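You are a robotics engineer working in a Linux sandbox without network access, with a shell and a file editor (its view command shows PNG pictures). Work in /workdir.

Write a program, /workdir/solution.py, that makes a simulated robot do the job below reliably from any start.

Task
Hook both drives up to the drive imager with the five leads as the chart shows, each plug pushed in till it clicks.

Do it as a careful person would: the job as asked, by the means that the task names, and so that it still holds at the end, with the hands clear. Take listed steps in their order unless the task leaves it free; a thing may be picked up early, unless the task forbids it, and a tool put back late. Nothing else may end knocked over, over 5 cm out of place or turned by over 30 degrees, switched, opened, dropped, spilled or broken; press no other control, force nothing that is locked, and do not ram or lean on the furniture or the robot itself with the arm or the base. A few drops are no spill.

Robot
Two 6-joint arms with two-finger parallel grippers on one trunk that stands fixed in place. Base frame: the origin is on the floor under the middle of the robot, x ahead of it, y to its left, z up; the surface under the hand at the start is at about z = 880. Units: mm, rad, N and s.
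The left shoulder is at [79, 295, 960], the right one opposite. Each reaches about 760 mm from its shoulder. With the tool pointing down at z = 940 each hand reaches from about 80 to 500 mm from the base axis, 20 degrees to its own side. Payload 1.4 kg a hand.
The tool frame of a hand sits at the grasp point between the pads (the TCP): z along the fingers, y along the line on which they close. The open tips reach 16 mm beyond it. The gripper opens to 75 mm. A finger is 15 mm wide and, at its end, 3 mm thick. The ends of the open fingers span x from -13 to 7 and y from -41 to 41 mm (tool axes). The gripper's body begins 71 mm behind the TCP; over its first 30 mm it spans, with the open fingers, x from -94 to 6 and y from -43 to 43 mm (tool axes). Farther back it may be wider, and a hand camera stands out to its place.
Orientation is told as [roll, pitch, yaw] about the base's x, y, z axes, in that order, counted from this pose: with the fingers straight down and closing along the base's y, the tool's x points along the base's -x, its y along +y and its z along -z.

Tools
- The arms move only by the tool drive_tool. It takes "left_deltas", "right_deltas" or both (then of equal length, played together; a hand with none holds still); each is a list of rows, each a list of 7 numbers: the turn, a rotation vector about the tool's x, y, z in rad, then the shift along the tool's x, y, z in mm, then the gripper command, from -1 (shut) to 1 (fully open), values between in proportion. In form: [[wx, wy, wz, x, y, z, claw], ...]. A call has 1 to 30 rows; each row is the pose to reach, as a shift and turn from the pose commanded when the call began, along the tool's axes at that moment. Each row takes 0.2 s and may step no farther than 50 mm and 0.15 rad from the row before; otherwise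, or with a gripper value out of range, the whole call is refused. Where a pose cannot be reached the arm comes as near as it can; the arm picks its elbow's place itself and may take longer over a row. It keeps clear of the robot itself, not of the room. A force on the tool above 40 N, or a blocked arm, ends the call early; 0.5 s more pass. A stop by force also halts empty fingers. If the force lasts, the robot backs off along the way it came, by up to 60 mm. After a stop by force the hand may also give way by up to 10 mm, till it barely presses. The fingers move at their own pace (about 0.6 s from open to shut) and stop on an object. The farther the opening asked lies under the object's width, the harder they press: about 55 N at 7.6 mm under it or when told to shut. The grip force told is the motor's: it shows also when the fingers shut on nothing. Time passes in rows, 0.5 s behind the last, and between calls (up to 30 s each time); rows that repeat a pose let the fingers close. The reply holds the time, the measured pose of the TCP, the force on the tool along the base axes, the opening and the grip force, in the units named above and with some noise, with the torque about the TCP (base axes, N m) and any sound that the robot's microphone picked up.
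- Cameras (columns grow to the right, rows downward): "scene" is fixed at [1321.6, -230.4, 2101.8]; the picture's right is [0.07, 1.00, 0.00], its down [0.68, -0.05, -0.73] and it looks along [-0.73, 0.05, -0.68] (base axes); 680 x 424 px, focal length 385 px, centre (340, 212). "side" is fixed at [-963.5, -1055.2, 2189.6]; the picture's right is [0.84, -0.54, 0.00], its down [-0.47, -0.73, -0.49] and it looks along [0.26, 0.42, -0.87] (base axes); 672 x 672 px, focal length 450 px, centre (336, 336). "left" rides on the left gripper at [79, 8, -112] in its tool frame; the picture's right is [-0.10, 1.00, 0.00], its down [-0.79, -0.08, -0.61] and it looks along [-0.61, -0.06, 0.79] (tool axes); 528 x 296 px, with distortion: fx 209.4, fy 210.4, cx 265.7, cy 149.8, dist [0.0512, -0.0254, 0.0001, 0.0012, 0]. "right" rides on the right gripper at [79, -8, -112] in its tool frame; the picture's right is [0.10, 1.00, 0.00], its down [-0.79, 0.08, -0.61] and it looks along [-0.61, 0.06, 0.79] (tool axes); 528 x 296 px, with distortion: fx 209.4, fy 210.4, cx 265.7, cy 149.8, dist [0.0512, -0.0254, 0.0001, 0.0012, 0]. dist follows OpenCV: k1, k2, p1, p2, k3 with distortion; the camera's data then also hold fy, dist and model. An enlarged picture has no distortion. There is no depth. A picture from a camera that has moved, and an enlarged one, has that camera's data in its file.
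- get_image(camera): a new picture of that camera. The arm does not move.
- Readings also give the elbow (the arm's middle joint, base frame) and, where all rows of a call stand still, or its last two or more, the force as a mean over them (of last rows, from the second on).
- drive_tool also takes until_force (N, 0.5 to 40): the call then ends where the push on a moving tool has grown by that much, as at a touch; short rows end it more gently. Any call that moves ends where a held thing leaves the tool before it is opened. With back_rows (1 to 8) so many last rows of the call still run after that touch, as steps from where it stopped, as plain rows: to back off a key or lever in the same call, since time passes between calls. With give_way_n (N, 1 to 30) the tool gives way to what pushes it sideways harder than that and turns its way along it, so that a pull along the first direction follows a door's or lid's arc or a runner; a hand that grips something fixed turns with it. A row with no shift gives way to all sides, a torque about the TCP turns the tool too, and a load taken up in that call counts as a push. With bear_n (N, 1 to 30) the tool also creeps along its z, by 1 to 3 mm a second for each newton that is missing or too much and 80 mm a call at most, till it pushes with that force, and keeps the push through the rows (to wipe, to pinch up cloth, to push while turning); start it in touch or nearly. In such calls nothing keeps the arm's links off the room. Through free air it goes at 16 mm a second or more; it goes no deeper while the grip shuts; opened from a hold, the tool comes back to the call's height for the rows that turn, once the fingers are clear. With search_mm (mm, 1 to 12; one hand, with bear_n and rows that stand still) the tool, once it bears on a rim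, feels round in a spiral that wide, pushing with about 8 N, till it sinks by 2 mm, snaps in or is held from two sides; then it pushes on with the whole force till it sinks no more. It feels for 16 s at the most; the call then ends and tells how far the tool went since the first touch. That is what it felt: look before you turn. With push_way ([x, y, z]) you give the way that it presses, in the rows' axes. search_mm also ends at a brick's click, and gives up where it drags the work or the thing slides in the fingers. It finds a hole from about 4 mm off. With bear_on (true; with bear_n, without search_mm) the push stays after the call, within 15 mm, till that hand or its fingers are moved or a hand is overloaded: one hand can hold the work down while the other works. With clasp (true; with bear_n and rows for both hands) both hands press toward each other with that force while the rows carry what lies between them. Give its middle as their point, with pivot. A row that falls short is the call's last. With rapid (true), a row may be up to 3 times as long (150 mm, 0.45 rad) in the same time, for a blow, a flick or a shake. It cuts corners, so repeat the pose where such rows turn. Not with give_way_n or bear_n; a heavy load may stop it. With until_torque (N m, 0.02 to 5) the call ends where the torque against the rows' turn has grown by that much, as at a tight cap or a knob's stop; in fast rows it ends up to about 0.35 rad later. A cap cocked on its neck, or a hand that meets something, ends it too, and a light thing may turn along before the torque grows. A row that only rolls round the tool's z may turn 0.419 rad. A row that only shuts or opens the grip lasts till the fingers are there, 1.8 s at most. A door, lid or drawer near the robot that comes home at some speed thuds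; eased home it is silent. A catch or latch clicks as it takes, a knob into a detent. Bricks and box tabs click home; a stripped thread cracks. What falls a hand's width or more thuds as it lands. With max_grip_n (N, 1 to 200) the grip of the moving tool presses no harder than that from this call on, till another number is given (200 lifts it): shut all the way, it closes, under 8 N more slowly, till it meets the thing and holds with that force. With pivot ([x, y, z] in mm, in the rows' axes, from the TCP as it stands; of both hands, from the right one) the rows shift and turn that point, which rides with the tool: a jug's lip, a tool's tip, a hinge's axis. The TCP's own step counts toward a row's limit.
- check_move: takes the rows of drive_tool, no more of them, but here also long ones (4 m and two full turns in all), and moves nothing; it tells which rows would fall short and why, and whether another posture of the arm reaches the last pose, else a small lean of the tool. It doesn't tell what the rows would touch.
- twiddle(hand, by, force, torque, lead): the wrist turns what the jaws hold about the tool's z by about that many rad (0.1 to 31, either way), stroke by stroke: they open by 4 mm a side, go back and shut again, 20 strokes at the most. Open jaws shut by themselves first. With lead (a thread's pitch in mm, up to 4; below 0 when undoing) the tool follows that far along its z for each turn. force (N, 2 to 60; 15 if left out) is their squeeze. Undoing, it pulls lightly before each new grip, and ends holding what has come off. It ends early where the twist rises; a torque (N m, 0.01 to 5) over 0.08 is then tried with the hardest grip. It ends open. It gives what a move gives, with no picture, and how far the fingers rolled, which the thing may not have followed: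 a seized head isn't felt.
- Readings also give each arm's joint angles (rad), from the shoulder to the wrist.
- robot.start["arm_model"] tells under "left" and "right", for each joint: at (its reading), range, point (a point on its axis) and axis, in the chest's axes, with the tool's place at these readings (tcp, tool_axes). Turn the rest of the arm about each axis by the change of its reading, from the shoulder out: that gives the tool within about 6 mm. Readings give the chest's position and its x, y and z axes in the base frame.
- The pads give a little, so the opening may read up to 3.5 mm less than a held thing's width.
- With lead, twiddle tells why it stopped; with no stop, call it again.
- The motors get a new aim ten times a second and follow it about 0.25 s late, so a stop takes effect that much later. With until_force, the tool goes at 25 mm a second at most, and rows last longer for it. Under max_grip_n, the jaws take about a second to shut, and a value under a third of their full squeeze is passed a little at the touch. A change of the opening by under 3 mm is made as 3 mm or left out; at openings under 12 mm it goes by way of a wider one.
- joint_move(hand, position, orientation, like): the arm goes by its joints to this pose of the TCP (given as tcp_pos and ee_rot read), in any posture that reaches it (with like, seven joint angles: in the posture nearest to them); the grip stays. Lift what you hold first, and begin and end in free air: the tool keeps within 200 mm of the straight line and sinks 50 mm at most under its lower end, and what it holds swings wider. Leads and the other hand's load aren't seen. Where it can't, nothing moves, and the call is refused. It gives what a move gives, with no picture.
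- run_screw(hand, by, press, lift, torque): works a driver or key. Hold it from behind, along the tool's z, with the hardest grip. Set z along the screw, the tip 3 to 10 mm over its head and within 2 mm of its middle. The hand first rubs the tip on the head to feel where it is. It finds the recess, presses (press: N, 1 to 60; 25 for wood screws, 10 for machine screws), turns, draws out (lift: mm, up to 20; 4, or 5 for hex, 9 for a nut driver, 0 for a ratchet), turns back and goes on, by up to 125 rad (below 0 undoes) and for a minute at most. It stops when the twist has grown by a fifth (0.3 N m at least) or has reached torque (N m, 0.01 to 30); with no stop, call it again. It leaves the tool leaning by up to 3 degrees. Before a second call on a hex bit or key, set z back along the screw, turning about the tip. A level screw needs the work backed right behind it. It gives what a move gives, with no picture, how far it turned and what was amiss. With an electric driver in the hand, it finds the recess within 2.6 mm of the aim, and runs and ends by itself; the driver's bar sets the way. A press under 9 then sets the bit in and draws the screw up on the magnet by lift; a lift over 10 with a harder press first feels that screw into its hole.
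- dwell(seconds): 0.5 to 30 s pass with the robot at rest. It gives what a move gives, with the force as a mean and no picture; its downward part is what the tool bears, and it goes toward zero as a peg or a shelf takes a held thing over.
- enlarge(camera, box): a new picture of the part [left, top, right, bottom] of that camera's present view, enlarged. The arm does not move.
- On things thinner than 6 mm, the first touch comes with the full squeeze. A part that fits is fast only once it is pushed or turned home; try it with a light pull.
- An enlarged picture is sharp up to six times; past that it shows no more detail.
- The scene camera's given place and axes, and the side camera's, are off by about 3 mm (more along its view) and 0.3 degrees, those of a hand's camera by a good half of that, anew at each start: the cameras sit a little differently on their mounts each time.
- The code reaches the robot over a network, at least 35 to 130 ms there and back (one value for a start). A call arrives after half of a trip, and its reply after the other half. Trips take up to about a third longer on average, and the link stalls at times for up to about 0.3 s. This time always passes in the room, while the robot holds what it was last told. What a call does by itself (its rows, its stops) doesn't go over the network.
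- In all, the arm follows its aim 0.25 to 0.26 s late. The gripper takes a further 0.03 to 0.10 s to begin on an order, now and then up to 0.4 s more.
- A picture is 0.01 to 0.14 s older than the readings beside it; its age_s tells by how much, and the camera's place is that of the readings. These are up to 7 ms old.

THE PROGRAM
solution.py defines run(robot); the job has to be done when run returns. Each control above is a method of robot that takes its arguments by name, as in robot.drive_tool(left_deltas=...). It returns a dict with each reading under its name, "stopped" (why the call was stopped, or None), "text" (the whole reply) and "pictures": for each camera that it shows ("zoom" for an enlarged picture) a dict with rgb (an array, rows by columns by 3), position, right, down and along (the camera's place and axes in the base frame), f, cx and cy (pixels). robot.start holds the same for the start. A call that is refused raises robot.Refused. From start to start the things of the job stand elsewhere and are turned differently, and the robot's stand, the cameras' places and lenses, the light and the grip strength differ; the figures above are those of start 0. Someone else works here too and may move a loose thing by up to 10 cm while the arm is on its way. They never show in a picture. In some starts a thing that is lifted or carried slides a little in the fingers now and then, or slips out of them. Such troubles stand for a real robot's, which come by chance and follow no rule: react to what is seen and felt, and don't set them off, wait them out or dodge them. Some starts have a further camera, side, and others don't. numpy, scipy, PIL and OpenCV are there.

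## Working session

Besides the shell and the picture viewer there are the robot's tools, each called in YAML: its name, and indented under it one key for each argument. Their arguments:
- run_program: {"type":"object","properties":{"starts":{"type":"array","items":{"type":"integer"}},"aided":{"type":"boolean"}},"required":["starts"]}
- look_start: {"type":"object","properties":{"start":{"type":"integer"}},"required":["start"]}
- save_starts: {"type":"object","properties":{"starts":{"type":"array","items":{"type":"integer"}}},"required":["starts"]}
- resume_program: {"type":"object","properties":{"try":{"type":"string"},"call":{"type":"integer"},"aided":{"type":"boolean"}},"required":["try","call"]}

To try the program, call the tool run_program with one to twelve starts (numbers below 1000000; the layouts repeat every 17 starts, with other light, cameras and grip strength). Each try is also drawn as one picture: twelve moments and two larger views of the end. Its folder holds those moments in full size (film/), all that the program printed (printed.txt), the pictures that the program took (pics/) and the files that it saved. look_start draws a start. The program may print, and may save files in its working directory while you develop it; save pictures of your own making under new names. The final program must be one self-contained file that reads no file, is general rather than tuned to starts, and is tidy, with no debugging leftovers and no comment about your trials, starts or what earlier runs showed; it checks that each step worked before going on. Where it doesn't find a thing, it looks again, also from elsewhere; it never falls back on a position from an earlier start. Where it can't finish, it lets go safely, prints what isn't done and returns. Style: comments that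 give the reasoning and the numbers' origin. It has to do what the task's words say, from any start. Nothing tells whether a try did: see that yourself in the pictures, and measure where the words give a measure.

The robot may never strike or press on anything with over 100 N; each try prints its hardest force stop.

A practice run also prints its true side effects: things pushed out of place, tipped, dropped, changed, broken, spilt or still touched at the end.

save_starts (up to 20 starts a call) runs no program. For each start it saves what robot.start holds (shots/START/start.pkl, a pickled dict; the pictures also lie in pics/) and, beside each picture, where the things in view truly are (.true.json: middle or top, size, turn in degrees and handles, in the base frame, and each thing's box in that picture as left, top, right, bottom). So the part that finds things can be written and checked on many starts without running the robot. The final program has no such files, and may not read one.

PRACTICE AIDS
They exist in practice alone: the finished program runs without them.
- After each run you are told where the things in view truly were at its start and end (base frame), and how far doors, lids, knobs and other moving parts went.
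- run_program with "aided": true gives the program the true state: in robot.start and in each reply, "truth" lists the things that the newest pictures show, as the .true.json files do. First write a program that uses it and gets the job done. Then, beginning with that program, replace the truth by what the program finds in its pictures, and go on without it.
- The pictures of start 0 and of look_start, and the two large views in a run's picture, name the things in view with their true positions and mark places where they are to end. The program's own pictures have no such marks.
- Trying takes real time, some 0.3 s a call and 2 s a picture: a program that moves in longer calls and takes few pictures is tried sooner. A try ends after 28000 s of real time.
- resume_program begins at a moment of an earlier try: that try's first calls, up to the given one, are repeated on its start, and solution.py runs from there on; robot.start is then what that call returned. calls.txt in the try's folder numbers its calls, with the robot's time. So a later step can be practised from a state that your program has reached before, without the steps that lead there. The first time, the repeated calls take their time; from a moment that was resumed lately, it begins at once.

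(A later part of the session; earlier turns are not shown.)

View /workdir/v/m.png

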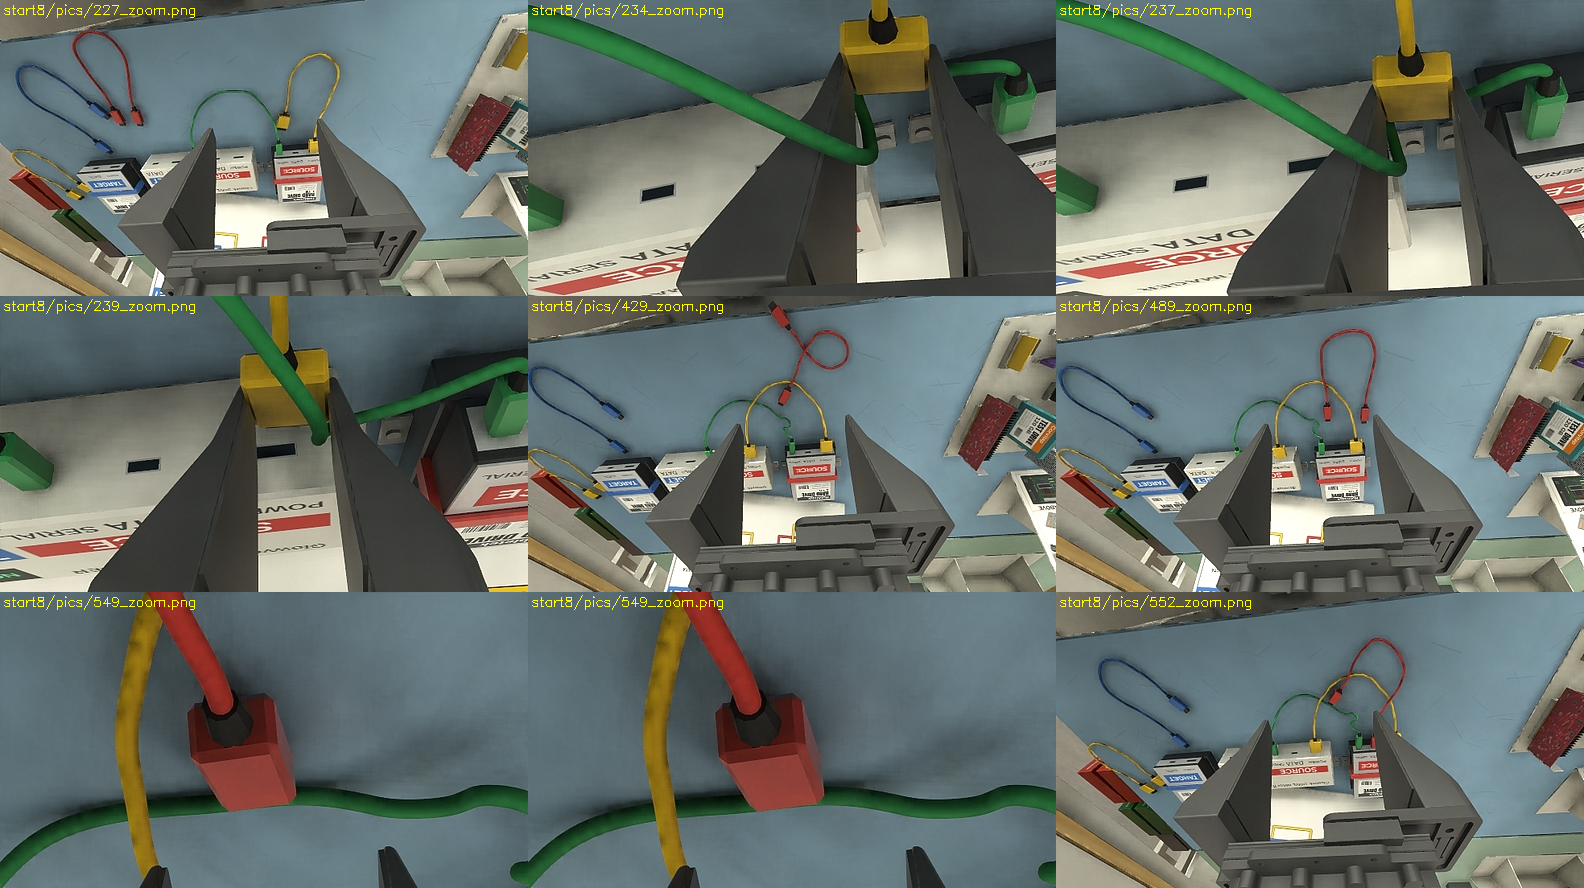

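```bash
cd /workdir; cat b.sh; wc src/*.py; cat src/a_geom.py src/b_view.py
```

```text
cd /workdir; cat src/a_geom.py src/b_view.py src/b2_plug.py src/b3_plan.py src/c_arm.py src/d_skill.py src/e_job.py src/dbg.py $1 > solution.py; python3 -c "import solution"
  111   524  3843 src/a_geom.py
  152  1170  8201 src/b2_plug.py
  156   996  8200 src/b3_plan.py
  216  1507 11040 src/b_view.py
  266  1754 14602 src/c_arm.py
  298  1868 14230 src/d_skill.py
   58   236  4316 src/dbg.py
  213  1185 10121 src/e_job.py
 1470  9240 74553 total
import itertools

import cv2
import numpy as np
from scipy import ndimage
from scipy.spatial.transform import Rotation

# ---------------------------------------------------------------- poses (4 x 4, mm)


def pose(rot=np.eye(3), pos=(0, 0, 0)):
    T = np.eye(4)
    T[:3, :3], T[:3, 3] = rot, pos
    return T


def turn(axes, angles):
    return Rotation.from_euler(axes, angles).as_matrix()


def shift(x=0, y=0, z=0):
    return pose(pos=(x, y, z))


def twist(v):
    """The pose that a rotation vector and a shift (6 numbers) stand for."""
    return pose(Rotation.from_rotvec(v[:3]).as_matrix(), v[3:])


def untwist(T):
    return np.r_[Rotation.from_matrix(T[:3, :3]).as_rotvec(), T[:3, 3]]


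def inv(T):
    return pose(T[:3, :3].T, -T[:3, :3].T @ T[:3, 3])


def apply(T, points):
    return np.asarray(points, float) @ T[:3, :3].T + T[:3, 3]


def heading(T):
    return np.arctan2(T[1, 0], T[0, 0])


def wrap(angle):
    return (angle + np.pi) % (2 * np.pi) - np.pi


DOWN = np.diag([-1.0, 1.0, -1.0])  # the tool's axes with the fingers straight down


def tool_pose(pos, yaw, tilt):
    """Fingers closing level, leaning forward by tilt, the hand facing yaw."""
    return pose(turn("ZY", [yaw, -tilt]) @ DOWN, pos)


# ---------------------------------------------------------------- the arm's geometry

# Link lengths from the joint axes in robot.start["arm_model"].
SHOULDER_OUT, UPPER_ARM, FOREARM, WRIST_LINK = 20.0, 264.0, 252.3, 74.0
FOREARM_CRANK = 0.24                     # the elbow reads this with the arm straight
WRIST_IN_TOOL = np.array([-44.1, 0.0, -166.3])
# The joints' ranges with a little to spare (the first is kept to the front); the straight arm
# is 516 mm long.
JOINT_LOW = np.array([-1.3, -1.48, 0.1, -1.48, 0.1, -2.0])
JOINT_HIGH = np.array([1.45, 2.0, 2.99, 1.48, 3.04, 2.0])
MOST_STRETCH = 505.0


def arm_root(sign):
    return np.array([60.0, 300.0 * sign, 960.0])


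def arm_frames(sign, q):
    """The tool's pose, and a point and the direction of each joint's axis (base frame)."""
    swing = turn("z", -sign * q[0])
    points = [arm_root(sign), arm_root(sign) + swing[:, 0] * SHOULDER_OUT]
    angles = q[1], q[1] + q[2] - FOREARM_CRANK, q[1] + q[2] + q[3]
    for length, angle in zip((UPPER_ARM, FOREARM, WRIST_LINK), angles):
        points.append(points[-1] + swing @ [length * np.sin(angle), 0, length * np.cos(angle)])
    pitched = swing @ turn("y", angles[2] - np.pi)
    rot = pitched @ turn("XZ", [sign * (q[4] - np.pi / 2), sign * q[5]]) @ DOWN
    axes = [(0, 0, -sign)] + [swing[:, 1]] * 3 + [sign * pitched[:, 0], -sign * rot[:, 2]]
    return pose(rot, points[-1] - rot @ WRIST_IN_TOOL), np.array(points + points[-1:]), np.array(axes)


def forward(sign, q):
    return arm_frames(sign, q)[0]


def inverse(sign, T):
    """The joint angles for a tool pose, and how far the arm is stretched for it (mm)."""
    wrist = apply(T, WRIST_IN_TOOL) - arm_root(sign)
    swing = np.arctan2(wrist[1], wrist[0])
    pitch, lean, roll = Rotation.from_matrix(turn("z", -swing) @ T[:3, :3] @ DOWN).as_euler("YXZ")
    out = np.hypot(*wrist[:2]) - SHOULDER_OUT + WRIST_LINK * np.sin(pitch)
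    up = wrist[2] + WRIST_LINK * np.cos(pitch)
    stretch = np.hypot(out, up)
    bend = np.arccos(np.clip((stretch**2 - UPPER_ARM**2 - FOREARM**2) / (2 * UPPER_ARM * FOREARM), -1, 1))
    lift = np.arctan2(out, up) - np.arctan2(FOREARM * np.sin(bend), UPPER_ARM + FOREARM * np.cos(bend))
    elbow = bend + FOREARM_CRANK
    return np.array([-sign * swing, lift, elbow, np.pi + pitch - lift - elbow,
                     np.pi / 2 + sign * lean, sign * roll]), stretch


def jacobian(sign, q, point):
    """Turn (rad) and shift (mm) of a point that rides on the tool, for each joint's turn."""
    _, points, axes = arm_frames(sign, q)
    return np.c_[axes, np.cross(axes, point - points)].T


# ---------------------------------------------------------------- pictures and edge fitting


class View:
    """An enlarged (hence undistorted) picture and the pose of its camera."""

    def __init__(self, picture, camera, mat=None):
        self.rgb = picture["rgb"].astype(np.float32)
        self.f, self.centre = picture["f"], np.array([picture["cx"], picture["cy"]])
        self.size = np.array(self.rgb.shape[1::-1])
        self.camera = camera
        self.soft = cv2.GaussianBlur(self.rgb, (0, 0), 0.7)
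        self.mat = mat_hue(self.soft) if mat is None else mat
        self.maps = colour_maps(self.soft, self.mat)

    def pixels(self, in_camera):
        return self.centre + self.f * in_camera[..., :2] / np.maximum(in_camera[..., 2:], 1.0)

    def project(self, points):
        return self.pixels(apply(inv(self.camera), points))

    def on_level(self, uv, z):
        """Where these pixels' rays meet the level z; nowhere (nan) if they don't."""
        rays = np.append((uv - self.centre) / self.f, np.ones(uv.shape[:-1] + (1,)), axis=-1)
        rays = rays @ self.camera[:3, :3].T
        depth = (z - self.camera[2, 3]) / np.where(rays[..., 2:] < -0.05, rays[..., 2:], np.nan)
        return self.camera[:3, 3] + rays * depth

    def covered_by(self, solids):
        """A mask of the pixels that these convex solids (their corners) fill."""
        mask = np.zeros(self.size[::-1], np.uint8)
        for corners in solids:
            points = apply(inv(self.camera), corners)
            if points[:, 2].max() > 1:
                uv = np.clip(self.pixels(points), -9999, 9999).astype(np.int32)
                cv2.fillConvexPoly(mask, cv2.convexHull(uv), 1)
        return mask.astype(np.float32)

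    def inside(self, uv, margin=3):
        return np.all((uv > margin) & (uv < self.size - margin), axis=-1)


def camera_pose(picture):
    axes = np.array([picture["right"], picture["down"], picture["along"]]).T
    return pose(Rotation.from_matrix(axes).as_matrix(), picture["position"])


def sample(image, uv):
    """Bilinear look-up; a pixel's middle lies at a half."""
    grid = (uv.reshape(len(uv), -1, 2) - 0.5).astype(np.float32)
    values = cv2.remap(image, grid, None, cv2.INTER_LINEAR, borderMode=cv2.BORDER_REPLICATE)
    return values.reshape(uv.shape[:-1] + image.shape[2:])


def rises(image, uv, normal, reach, span=0.5):
    """The image's rise over twice span pixels, every half pixel along each point's normal."""
    steps = np.arange(-np.ceil(reach), np.ceil(reach) + 0.1, 0.5)[:, None]
    ahead, behind = (sample(image, uv[:, None] + normal[:, None] * (steps + d)) for d in (span, -span))
    return ahead - behind


def nearest_peaks(rise):
    """Where each row of rises peaks (pixels from its middle), the near peak preferred, and how high."""
    steps = (np.arange(rise.shape[1]) - rise.shape[1] // 2) / 2
    k = np.clip((rise * np.exp(-0.5 * (steps / steps[-1]) ** 2)).argmax(1), 1, len(steps) - 2)
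    a, b, c = (rise[np.arange(len(k)), k + i] for i in (-1, 0, 1))
    return steps[k] + 0.5 * np.clip(0.5 * (a - c) / np.minimum(a - 2 * b + c, -1e-6), -1, 1), b


def normal_flow(view, points, normal):
    """Pixels moved along the normal for a small twist of points given in the camera's frame."""
    depth = points[:, 2:]
    grad = view.f / depth * np.c_[normal, -(normal * points[:, :2]).sum(1) / depth[:, 0]]
    return np.c_[np.cross(points, grad), grad]


# ---------------------------------------------------------------- the devices

# The bench frame has its origin on the bench under the middle of the imager's front, x into
# the devices, y to the left, z up. The sizes below were measured by fitting edges in many
# hand-camera pictures at once.
SOCKET_Z, IMAGER_TOP, DRIVE_TOP, DRIVE_Y = 37.5, 55.9, 52.8, 215.0
HOLE = {"power": (20.4, 4.7), "data": (11.7, 4.2), "serial": (8.7, 7.2)}
SOCKETS = {
    "source power": DRIVE_Y + 34, "source data": DRIVE_Y - 5, "source serial": DRIVE_Y - 38,
    "imager source power": 90, "imager source data": 43, "imager source serial": 3,
    "imager target power": -45, "imager target data": -92,
    "target power": -DRIVE_Y + 30, "target data": -DRIVE_Y - 14}
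# The SOURCE and TARGET labels on top: colour, middle, depth and width.
LABELS = [("red", (34.4, 46.6, IMAGER_TOP), 19.0, 128.6), ("blue", (34.4, -67.3, IMAGER_TOP), 19.0, 87.2),
          ("red", (36.6, DRIVE_Y, DRIVE_TOP), 25.7, 80.0), ("blue", (36.6, -DRIVE_Y, DRIVE_TOP), 25.7, 80.0)]


def block(x, y, z):
    """The corners of a box with these three ranges."""
    return np.array([(a, b, c) for a in x for b in y for c in z], float)


# The imager, and the drives with their straps.
DEVICES = [block((0, 90), (-120, 120), (0, IMAGER_TOP))] + [
    solid + (0, y, 0) for y in (DRIVE_Y, -DRIVE_Y)
    for solid in (block((0, 147), (-51, 51), (0, DRIVE_TOP)), block((58, 77), (-58, 58), (0, 58)))]


def labels_in(view):
    """Where the row of labels lies in the view's frame: x, y, yaw, and how well it matches (to 1)."""
    cell, corner = 4.0, np.array([150.0, -700.0])
    x, y = np.meshgrid(corner[0] + cell * np.arange(200), corner[1] + cell * np.arange(350), indexing="ij")
    uv = view.project(np.dstack([x, y, np.full(x.shape, IMAGER_TOP)]))
    plans = {c: cv2.GaussianBlur(sample(view.maps[c], uv) * view.inside(uv), (0, 0), 1.2) for c in ("red", "blue")}
    best = (0, 0, 0, -np.inf)
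    for yaw in np.arange(-0.5, 0.51, 0.025):
        score = np.zeros(x.shape)
        for colour, middle, depth, width in LABELS:
            for along in np.arange(-width / 2 + 6, width / 2, 12):
                for across, weight in ((0, 1), (-depth, -1)):
                    step = turn("z", yaw) @ np.add(middle, (across, along, 0)) / cell
                    score += weight / 32 * np.roll(plans[colour], -np.round(step[:2]).astype(int), (0, 1))
        k = score.argmax()
        best = max(best, (x.flat[k], y.flat[k], yaw, score.flat[k]), key=lambda found: found[3])
    return best


def device_edges():
    """Points on the devices' sharp edges, the edges' directions and the way to the lighter side."""
    rows = []

    def line(a, b, lighter):
        a, b = np.array(a, float), np.array(b, float)
        length = np.linalg.norm(b - a)
        for t in np.linspace(1.2, length - 1.2, max(3, int(length / 3))):
            rows.append([*(a + (b - a) * t / length), *((b - a) / length), *lighter])

    def dark_patch(middle, u, v):
        middle, u, v = (np.array(w, float) for w in (middle, u, v))
        for along, across in ((u, v), (u, -v), (v, u), (v, -u)):
            line(middle + across - along, middle + across + along, across / np.linalg.norm(across))

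    for name, y in SOCKETS.items():
        width, height = HOLE[name.split()[-1]]
        dark_patch((0, y, SOCKET_Z), (0, width / 2, 0), (0, 0, height / 2))
    for _, middle, depth, width in LABELS:
        dark_patch(middle, (depth / 2, 0, 0), (0, width / 2, 0))
    dark_patch((70.3, -73.3, IMAGER_TOP), (12.7, 0, 0), (0, 35.3, 0))    # display
    line((0, -112, 3.8), (0, 112, 3.8), (0, 0, 1))                       # foot of the white case
    for y in (DRIVE_Y, -DRIVE_Y):
        for z, lighter in ((28.6, 1), (46.9, -1), (DRIVE_TOP, 1)):       # socket plate, lid
            line((0, y - 47, z), (0, y + 47, z), (0, 0, lighter))
        for side in (1, -1):
            line((0, y + 49 * side, 30), (0, y + 49 * side, 46), (0, -side, 0))
    return np.split(np.array(rows), 3, axis=1)


EDGE_AT, EDGE_ALONG, EDGE_LIGHTER = device_edges()


def device_edges_in(view, camera, hidden, margin=3):
    """The device edges that a camera at this pose shows: points in its frame, pixels, normals."""
    to_camera = inv(camera)
    points = apply(to_camera, EDGE_AT)
    uv = view.pixels(points)
    along, lighter = (view.pixels(apply(to_camera, EDGE_AT + 0.1 * d)) - uv
                      for d in (EDGE_ALONG, EDGE_LIGHTER))
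    normal = along[:, ::-1] * [1, -1] / (np.linalg.norm(along, axis=1, keepdims=True) + 1e-9)
    normal *= np.sign((normal * lighter).sum(1, keepdims=True))
    facing = np.where(EDGE_AT[:, 0] > 0, camera[2, 3] - EDGE_AT[:, 2], -camera[0, 3])
    keep = (points[:, 2] > 30) & view.inside(uv, margin) & (facing > 0.2 * np.linalg.norm(points, axis=1))
    if margin > 0:
        keep &= sample(hidden, uv) < 0.5
    return points[keep], uv[keep], normal[keep]


def fit_devices(view, spread, hidden):
    """Refine view.camera on the devices' edges. spread is the covariance of its error (a twist in
    its own frame). Gives the camera's pose, what the edges tell of it (an information matrix) and
    the share of the edges that were found; None if too few are in view."""
    light = cv2.GaussianBlur(view.rgb.min(2), (0, 0), 0.8)
    light = np.sqrt(light) * 16   # evens out the contrast between the white case and the dark drives
    stiffness = np.linalg.inv(spread)
    points, uv, normal = device_edges_in(view, view.camera, hidden)
    if len(uv) < 25:
        return None
    # The expected error is mostly a shift of the picture, so that is searched first.
    flows = [normal_flow(view, points, np.tile(e, (len(uv), 1))) for e in np.eye(2)]
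    span = 3 + 3 * np.sqrt(max(np.median(np.einsum("ni,ij,nj->n", J, spread, J)) for J in flows))
    step = max(1.0, span / 25)
    grad_v, grad_u = np.gradient(cv2.GaussianBlur(light, (0, 0), step))
    grad_u, grad_v = grad_u * (1 - hidden), grad_v * (1 - hidden)
    shifts = np.stack(np.meshgrid(*[np.arange(-span, span + 0.1, step)] * 2), -1).reshape(-1, 2)
    roll_range = 2.5 * np.sqrt(spread[2, 2])
    best = (-np.inf,)
    for roll in np.linspace(-roll_range, roll_range, 1 + 2 * int(roll_range / 0.02)) if roll_range > 0.02 else [0]:
        rolled = view.pixels(points @ turn("z", roll).T)
        u, v = np.clip(rolled[:, None] + shifts, 0, view.size - 1).astype(int).transpose(2, 0, 1)
        rise = grad_u[v, u] * normal[:, :1] + grad_v[v, u] * normal[:, 1:]
        score = np.clip(rise * step, -10, 10).sum(0)
        if score.max() > best[0]:
            best = score.max(), rolled + shifts[score.argmax()] - uv
    J = np.vstack(flows)
    weight = 4.0 / len(J) / step**2
    error = -np.linalg.solve(weight * J.T @ J + stiffness, weight * J.T @ best[1].T.ravel())
    for reach in (4 * step + 2, 2 * step + 3, step + 3, 3, 2.5, 2.5):
        points, uv, normal = device_edges_in(view, view.camera @ twist(error), hidden)
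        if len(uv) < 25:
            return None
        offset, slope = nearest_peaks(rises(light, uv, normal, reach + 0.5))
        J, change = -normal_flow(view, points, normal), np.zeros(6)
        for _ in range(4):
            miss = offset - J @ change
            weight = (slope > 5) / (1 + (miss / (reach / 5)) ** 2) ** 2 / (reach / 3) ** 2
            told = J.T @ (J * weight[:, None])
            change = np.linalg.solve(told + stiffness, J.T @ (weight * offset) - stiffness @ error)
        error = untwist(twist(error) @ twist(change))
    return view.camera @ twist(error), told, np.mean((slope > 5) & (np.abs(miss) < 0.7))
```

```bash
cd /workdir; cat src/b2_plug.py src/b3_plan.py
```

```text
# ---------------------------------------------------------------- the plugs

# A plug's frame lies in the middle of its body, x toward its tip, z across its flat faces.
KIND = {"yellow": "power", "red": "data", "blue": "data", "green": "serial"}
WIDTH = {"power": 24.0, "data": 15.0, "serial": 12.0}
TIP = {"power": (19.2, 3.5), "data": (10.5, 3.2), "serial": (7.5, 6.0)}
HALF_BODY, THICKNESS, TIP_LENGTH, BOOT_LENGTH, CHAMFER = 14.0, 11.0, 7.0, 8.0, 1.5
BOOT_RADII, CORD_RADIUS = (4.0, 3.0), 2.0
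# The way from the mat's hue to each lead's, and how far along it a pixel is half in.
HUE = {"blue": ((-0.2, 0.98), 0.16), "green": ((-0.6, -0.8), 0.36),
       "red": ((0.99, 0.1), 0.62), "yellow": ((0.1, -0.99), 0.62)}


def hue_of(rgb):
    """ln(red / green) and ln(blue / green): shade doesn't change them, a colour cast only adds to them."""
    return np.log((rgb[..., ::2] + 6.0) / (rgb[..., 1:2] + 6.0))


def mat_hue(rgb):
    """The hue that this camera gives the blue mat, which fills most of the picture's upper third."""
    hue = hue_of(rgb[:len(rgb) // 3]).reshape(-1, 2)
    middle = np.array([-0.19, 0.10])
    for radius in (0.2, 0.1, 0.05):
        near = np.linalg.norm(hue - middle, axis=1) < radius
        middle = np.median(hue[near], axis=0) if near.any() else middle
    return middle.astype(np.float32)


def colour_maps(rgb, mat):
    """How surely (0 to 1) each pixel has each lead's colour, is black, or shows the mat."""
    hue = hue_of(rgb) - mat
    a, b = hue[..., 0], hue[..., 1]
    sector = {"blue": b > 0.6 * a, "green": (a < 0) & (b < 0.2 * a),
              "red": b > -0.7 * a, "yellow": (a > 0) & (b < -0.9 * a)}
    maps = {colour: np.clip(hue @ np.array(way, np.float32) / half - 0.5, 0, 1) * sector[colour]
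            for colour, (way, half) in HUE.items()}
    maps["mat"] = np.clip(2 - np.hypot(a, b) / 0.06, 0, 1)
    bare = maps["mat"] > 0.5
    level = np.median(rgb[bare].max(1)) if bare.mean() > 0.05 else 130.0
    maps["black"] = np.clip(np.log(level / (rgb.max(2) + 1)) - 0.3, 0, 1).astype(np.float32)
    return maps


def plug_parts(kind):
    """The corners of three convex solids: boot, body and tip."""
    signs = np.array([(x, y, z) for x in (-1, 1) for y in (-1, 1) for z in (-1, 1)])
    half = np.array([HALF_BODY, WIDTH[kind] / 2, THICKNESS / 2])
    body = np.vstack([signs * (half - CHAMFER * (1 - e)) for e in np.eye(3)])
    tip = signs * np.r_[TIP_LENGTH, TIP[kind]] / 2 + [HALF_BODY + TIP_LENGTH / 2, 0, 0]
    boot = np.array([(x, r * np.cos(a), r * np.sin(a)) for a in np.arange(10) * np.pi / 5
                     for x, r in zip((-HALF_BODY, -HALF_BODY - BOOT_LENGTH), BOOT_RADII)])
    return boot, body, tip


PARTS = {kind: plug_parts(kind) for kind in WIDTH}
# How unsure a guess is of a plug that lies flat, and of one on its side (rad and mm).
ON_BENCH = [np.diag(np.array(s) ** 2) for s in ([0.1, 0.06, 0.3, 5, 5, 1.5], [0.1, 0.3, 0.06, 5, 1.5, 5])]


def plug_outline(view, plug, kind):
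    """Points on the plug's visible outlines (its own frame), their pixels, the inward normals
    there, and which of them belong to the coloured body."""
    to_camera = inv(view.camera) @ plug
    eye = inv(to_camera)[:3, 3]
    order = (0, 1, 2) if eye[0] < -HALF_BODY else (2, 1, 0) if eye[0] > HALF_BODY else (1, 0, 2)
    mm = view.f / max(to_camera[2, 3], 1)
    found, nearer = [], []
    for k in order:
        corners = PARTS[kind][k]
        uv = view.pixels(apply(to_camera, corners))
        ring = cv2.convexHull(uv.astype(np.float32), returnPoints=False).ravel()
        side = uv[np.roll(ring, -1)] - uv[ring]
        length = np.linalg.norm(side, axis=1) + 1e-9
        inward = side[:, ::-1] * [-1, 1] / length[:, None]
        ends = np.cumsum(length)
        run = np.arange(0.5 * mm, ends[-1], mm)
        i = np.searchsorted(ends, run)
        share = ((ends[i] - run) / length[i])[:, None]
        points = corners[ring][i] * share + corners[np.roll(ring, -1)][i] * (1 - share)
        pixels = view.pixels(apply(to_camera, points))
        keep = points[:, 0] > -HALF_BODY - BOOT_LENGTH + 0.5       # the cord leaves there
        for start, normal in nearer:
            keep &= ((pixels[:, None] - start) * normal).sum(2).min(1) < -0.5 * mm
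        nearer.append((uv[ring], inward))
        found.append(np.c_[points, pixels, inward[i], np.full(len(i), k == 1)][keep])
    points, pixels, inward, coloured = np.split(np.vstack(found), [3, 5, 7], axis=1)
    return points, pixels, inward, coloured[:, 0] > 0


def fit_plug(view, colour, plug, spread, reach_mm=3.0):
    """Refine a plug's pose on its outlines. spread is the covariance of the guess's error (a twist
    in its own frame). Gives the pose and the share of the outline that was found."""
    stiffness, error = np.linalg.inv(spread), np.zeros(6)
    mm = view.f / max(apply(inv(view.camera), plug[:3, 3])[2], 1)
    noise = max(0.5, 0.15 * mm)
    for reach in np.maximum(mm * np.geomspace(reach_mm, 0.6, 6), 2.0):
        now = plug @ twist(error)
        points, uv, inward, coloured = plug_outline(view, now, KIND[colour])
        # The maps tell which edge is the plug's, the picture itself tells exactly where it is.
        gate = np.where(coloured[:, None], *(rises(view.maps[c], uv, inward, reach, 2) for c in (colour, "black")))
        contrast = np.linalg.norm(rises(view.soft, uv, inward, reach), axis=2)
        offset, rise = nearest_peaks(np.clip(2 * gate - 0.2, 0, 1) * np.sqrt(contrast))
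        usable = view.inside(uv) & (rise > 0.8)
        to_camera = inv(view.camera) @ now
        grad = normal_flow(view, apply(to_camera, points), inward)[:, 3:] @ to_camera[:3, :3]
        J, change = np.c_[np.cross(points, grad), grad], np.zeros(6)
        for scale in np.array([2.0, 1.4, 1.0, 1.0]) * max(reach / 4, noise):
            miss = offset - J @ change
            weight = usable / (1 + (miss / scale) ** 2) ** 2 / scale**2 / 3
            change = np.linalg.solve(J.T @ (J * weight[:, None]) + stiffness,
                                     J.T @ (weight * offset) - stiffness @ error)
        error = untwist(twist(error) @ twist(change))
    return plug @ twist(error), np.mean(usable & (np.abs(miss) < 2.2 * noise))


def lying(x, y, yaw, kind, on_side=False):
    """The pose of a plug that rests on the bench."""
    return pose(turn("ZX", [yaw, on_side * np.pi / 2]), (x, y, (WIDTH[kind] if on_side else THICKNESS) / 2))


def cord_leaves(view, colour, plug):
    """How much more of the lead's colour lies behind the boot than ahead of the tip (-1 to 1)."""
    def most(x):
        across = [[(x * (HALF_BODY + 8 + d), y, -1) for y in np.linspace(-d, d, 7) / 2] for d in (3, 5, 8, 11)]
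        return sample(view.maps[colour], view.project(apply(plug, across))).max(1).mean()
    return most(-1) - most(1)


def plug_at(view, colour, near, slack=11):
    """The plug of this colour that lies within slack (mm) of a point: its pose and how well it fits."""
    kind, mm = KIND[colour], view.f / apply(inv(view.camera), near)[2]
    maps = [cv2.GaussianBlur(view.maps[c], (0, 0), 0.8 * mm) for c in (colour, "black")]
    shifts = np.stack(np.meshgrid(*[np.arange(-slack, slack + 0.1, 1.6)] * 2), -1).reshape(-1, 2) * mm
    guesses = []
    for yaw in np.arange(24) * np.pi / 12:
        plug = lying(*near[:2], yaw, kind)
        _, uv, inward, coloured = plug_outline(view, plug, kind)
        inner, outer = (np.where(coloured[:, None], *(sample(m, (uv + d * mm * inward)[:, None] + shifts) for m in maps))
                        for d in (1.5, -1.5))
        score = (inner - outer).mean(0)
        middle = view.on_level(view.project(plug[:3, 3]) + shifts[score.argmax()], plug[2, 3])
        if np.isfinite(middle).all():
            guesses.append((score.max() + 0.2 * cord_leaves(view, colour, lying(*middle[:2], yaw, kind)), yaw, middle))
    best = (None, 0.0)
    if guesses:
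        _, yaw, middle = max(guesses, key=lambda guess: guess[0])
        for on_side in (False, True):
            plug, share = fit_plug(view, colour, lying(*middle[:2], yaw, kind, on_side), ON_BENCH[on_side], 4)
            if share - 0.08 * on_side > best[1]:
                best = plug, share
    return best


# ---------------------------------------------------------------- what lies on the bench

CELL = 1.5
GRID = np.dstack(np.meshgrid(np.arange(-310, 290, CELL), np.arange(-520, 560, CELL), indexing="ij"))
COARSEST = 3.0                           # mm a pixel at which a cord can still be seen
CORD_LENGTH, STRIDE = 300.0, 6.0         # from boot to boot, and the step in which it is traced
UPSTAND_Y = -470.0                       # the board that stands 40 mm beyond the mat's right edge


def cells_in(x, y):
    """A mask of the plan's cells within these two ranges."""
    return (GRID[..., 0] > x[0]) & (GRID[..., 0] < x[1]) & (GRID[..., 1] > y[0]) & (GRID[..., 1] < y[1])


def read_plan(plan, points):
    cells = (np.asarray(points)[..., :2] - GRID[0, 0]) / CELL
    return ndimage.map_coordinates(plan, np.moveaxis(cells, -1, 0), order=1, mode="nearest")


def disc(radius):
    return cv2.getStructuringElement(cv2.MORPH_ELLIPSE, (2 * round(radius / CELL) + 1,) * 2)


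def distance_to(mask):
    return ndimage.distance_transform_edt(~mask) * CELL if mask.any() else np.full(mask.shape, 999.0)


class Loose:
    """A lead with one or two plugs lying on the bench, and the cord as traced from each."""

    def __init__(self, colour, plugs, cords):
        self.colour, self.plugs, self.cords = colour, plugs, cords
        bodies = [apply(plug, [(x, y * WIDTH[KIND[colour]] / 2, 0) for x in (-14, 0, 18) for y in (-1, 0, 1)])
                  for plug in plugs]
        self.points = np.vstack([*cords, *(body[:, :2] for body in bodies)])
        self.middle = np.mean([plug[:2, 3] for plug in plugs], axis=0)

    def gap_to(self, points):
        return np.linalg.norm(np.asarray(points)[..., None, :2] - self.points, axis=-1).min(-1)

    def lies_in(self, x, y):
        return np.any(np.all((self.points > (x[0], y[0])) & (self.points < (x[1], y[1])), axis=1))


class Plan:
    """The bench from above, put together from the sharpest pictures of each place."""

    def __init__(self, seated):
        self.seated = seated             # the corners of the plugs that are in their sockets
        self.views, self.source = [], np.zeros(GRID.shape[:2], int)
        self.grain = np.full(GRID.shape[:2], COARSEST, np.float32)
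        self.maps = {name: np.zeros_like(self.grain) for name in (*HUE, "mat")}

    def add(self, view, hidden):
        hidden = cv2.dilate(np.maximum(hidden, view.covered_by(DEVICES + self.seated)), np.ones((5, 5)))
        for name in self.maps:
            view.maps[name] *= 1 - hidden
        points = apply(inv(view.camera), np.insert(GRID, 2, CORD_RADIUS, axis=2))
        uv = view.pixels(points)
        seen = view.inside(uv) & (points[..., 2] > 20) & (sample(hidden, uv) < 0.5)
        grain = np.sqrt(np.maximum(points[..., 2], 0) ** 3 / view.camera[2, 3]) / view.f
        # A plug is cut off at a picture's border, so another picture is preferred there.
        grain = np.minimum(grain + 1.0 * (distance_to(~seen) < 25), np.maximum(grain, COARSEST - 0.1))
        better = seen & (grain < self.grain)
        self.grain[better], self.source[better] = grain[better], len(self.views)
        for name, plan in self.maps.items():
            plan[better] = sample(view.maps[name], uv)[better]
        self.views.append(view)
        self.seen = self.grain < COARSEST
        # The mat with the leads on it: 25 mm fill even two plugs side by side; its rim is left out.
        bare = np.uint8((self.maps["mat"] > 0.5) | ~self.seen)
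        self.mat = self.seen & (cv2.erode(cv2.dilate(bare, disc(25)), disc(29)) > 0)

    def heights(self):
        """How high what stands on each cell reaches, with 4 mm to spare all round."""
        tall = self.seen & ~self.mat & cells_in((-200, 999), (UPSTAND_Y + 50, 999))
        heights = np.where(tall | (GRID[..., 1] < UPSTAND_Y), 340.0, 0.0).astype(np.float32)
        for corners in DEVICES + self.seated:
            x, y, z = np.sort(corners, axis=0)[[0, -1]].T
            heights = np.maximum(heights, np.float32(z[1] + 4) * cells_in(x, y))
        return cv2.dilate(heights, disc(4))

    def plugs(self, colour):
        """The plugs of this colour that lie on the mat, the best seen first."""
        # Only a plug's body holds a disc of 4.2 mm radius: the cords are 4 mm thick.
        room = distance_to(self.maps[colour] * self.mat < 0.5)
        found = []
        for _ in range(8):
            cell = np.unravel_index(room.argmax(), room.shape)
            if room[cell] < 4.2:
                break
            near, view = np.linalg.norm(GRID - GRID[cell], axis=2) < 14, self.views[self.source[cell]]
            middle = view.project(np.append(GRID[near & (room > 0.8 * room[cell])].mean(0), CORD_RADIUS))
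            plug, share = plug_at(view, colour, view.on_level(middle, THICKNESS / 2))
            room[near] = 0
            if share > 0.55 and all(np.linalg.norm((plug - other)[:3, 3]) > 8 for _, other in found):
                found.append((share, plug))
                room[np.linalg.norm(GRID - plug[:2, 3], axis=2) < 16] = 0
        return [plug for _, plug in sorted(found, key=lambda pair: -pair[0])]

    def follow(self, colour, plug):
        """The cord from this plug's boot on, as far as it can be seen: the best of many paths
        that grow by a stride at a time, keep to its colour and bend little."""
        ridge = np.where(self.mat, np.minimum(cv2.GaussianBlur(self.maps[colour], (0, 0), 0.8), 0.8) - 0.15, -0.03)
        paths = apply(plug, [[(-HALF_BODY - BOOT_LENGTH, 0, 0)]])[..., :2]
        ways, scores, bends = np.array([heading(plug) + np.pi]), np.zeros(1), np.linspace(-0.4, 0.4, 9)
        best = 0.0, paths[0]
        for _ in range(int(CORD_LENGTH / STRIDE)):
            ways = (ways[:, None] + bends).ravel()
            parent = np.repeat(np.arange(len(paths)), len(bends))
            step = STRIDE * np.c_[np.cos(ways), np.sin(ways)]
            ends = paths[parent, -1] + step
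            scores = ((scores[:, None] - 1.5 * bends**2).ravel()
                      + (read_plan(ridge, ends) + read_plan(ridge, ends - step / 2)) / 2)
            order = np.argsort(-scores)
            _, first = np.unique(np.round(np.c_[ends / 2, ways / 0.15])[order], axis=0, return_index=True)
            keep = order[np.sort(first)[:300]]
            paths = np.append(paths[parent[keep]], ends[keep, None], axis=1)
            ways, scores = ways[keep], scores[keep]
            if scores[0] > best[0]:
                best = scores[0], paths[0]
        return best[1]

    def loose(self, colour):
        """The leads of this colour that have a plug on the mat."""
        traced = sorted(((plug, self.follow(colour, plug)) for plug in self.plugs(colour)), key=lambda t: -len(t[1]))
        leads = []
        while traced:
            plug, cord = traced.pop(0)
            # Two plugs are of one lead if the cords traced from them meet.
            gaps = [np.linalg.norm(cord[:, None] - other, axis=2).min() for _, other in traced]
            partner = [traced.pop(np.argmin(gaps))] if gaps and min(gaps) < 60 else []
            leads.append(Loose(colour, *zip((plug, cord), *partner)))
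        return leads

    def clearance(self, but=None):
        """Each cell's distance to the nearest lead, loose or plugged in, but for one."""
        taken = np.zeros(GRID.shape[:2], bool)
        for colour in HUE:
            cells = (self.maps[colour] > 0.3) & self.mat
            if but and colour == but.colour:
                cells[cells] = but.gap_to(GRID[cells]) > 16
            taken |= cells
        for corners in self.seated:
            taken |= cells_in(*np.sort(corners, axis=0)[[0, -1]].T[:2])
        return distance_to(taken)

    def lies_on(self, upper, lower):
        """Whether one lead hides more of another, along that one's middle line, than the other way round."""
        def hides(a, b):
            line = np.vstack([cord[:-1] + np.diff(cord, axis=0) * t for cord in b.cords for t in np.arange(4) / 4])
            line = line[a.gap_to(line) < 8]
            return np.clip(read_plan(self.maps[a.colour] - self.maps[b.colour], line) - 0.2, 0, 1).sum()
        return hides(upper, lower) > 0.3 + hides(lower, upper)
```

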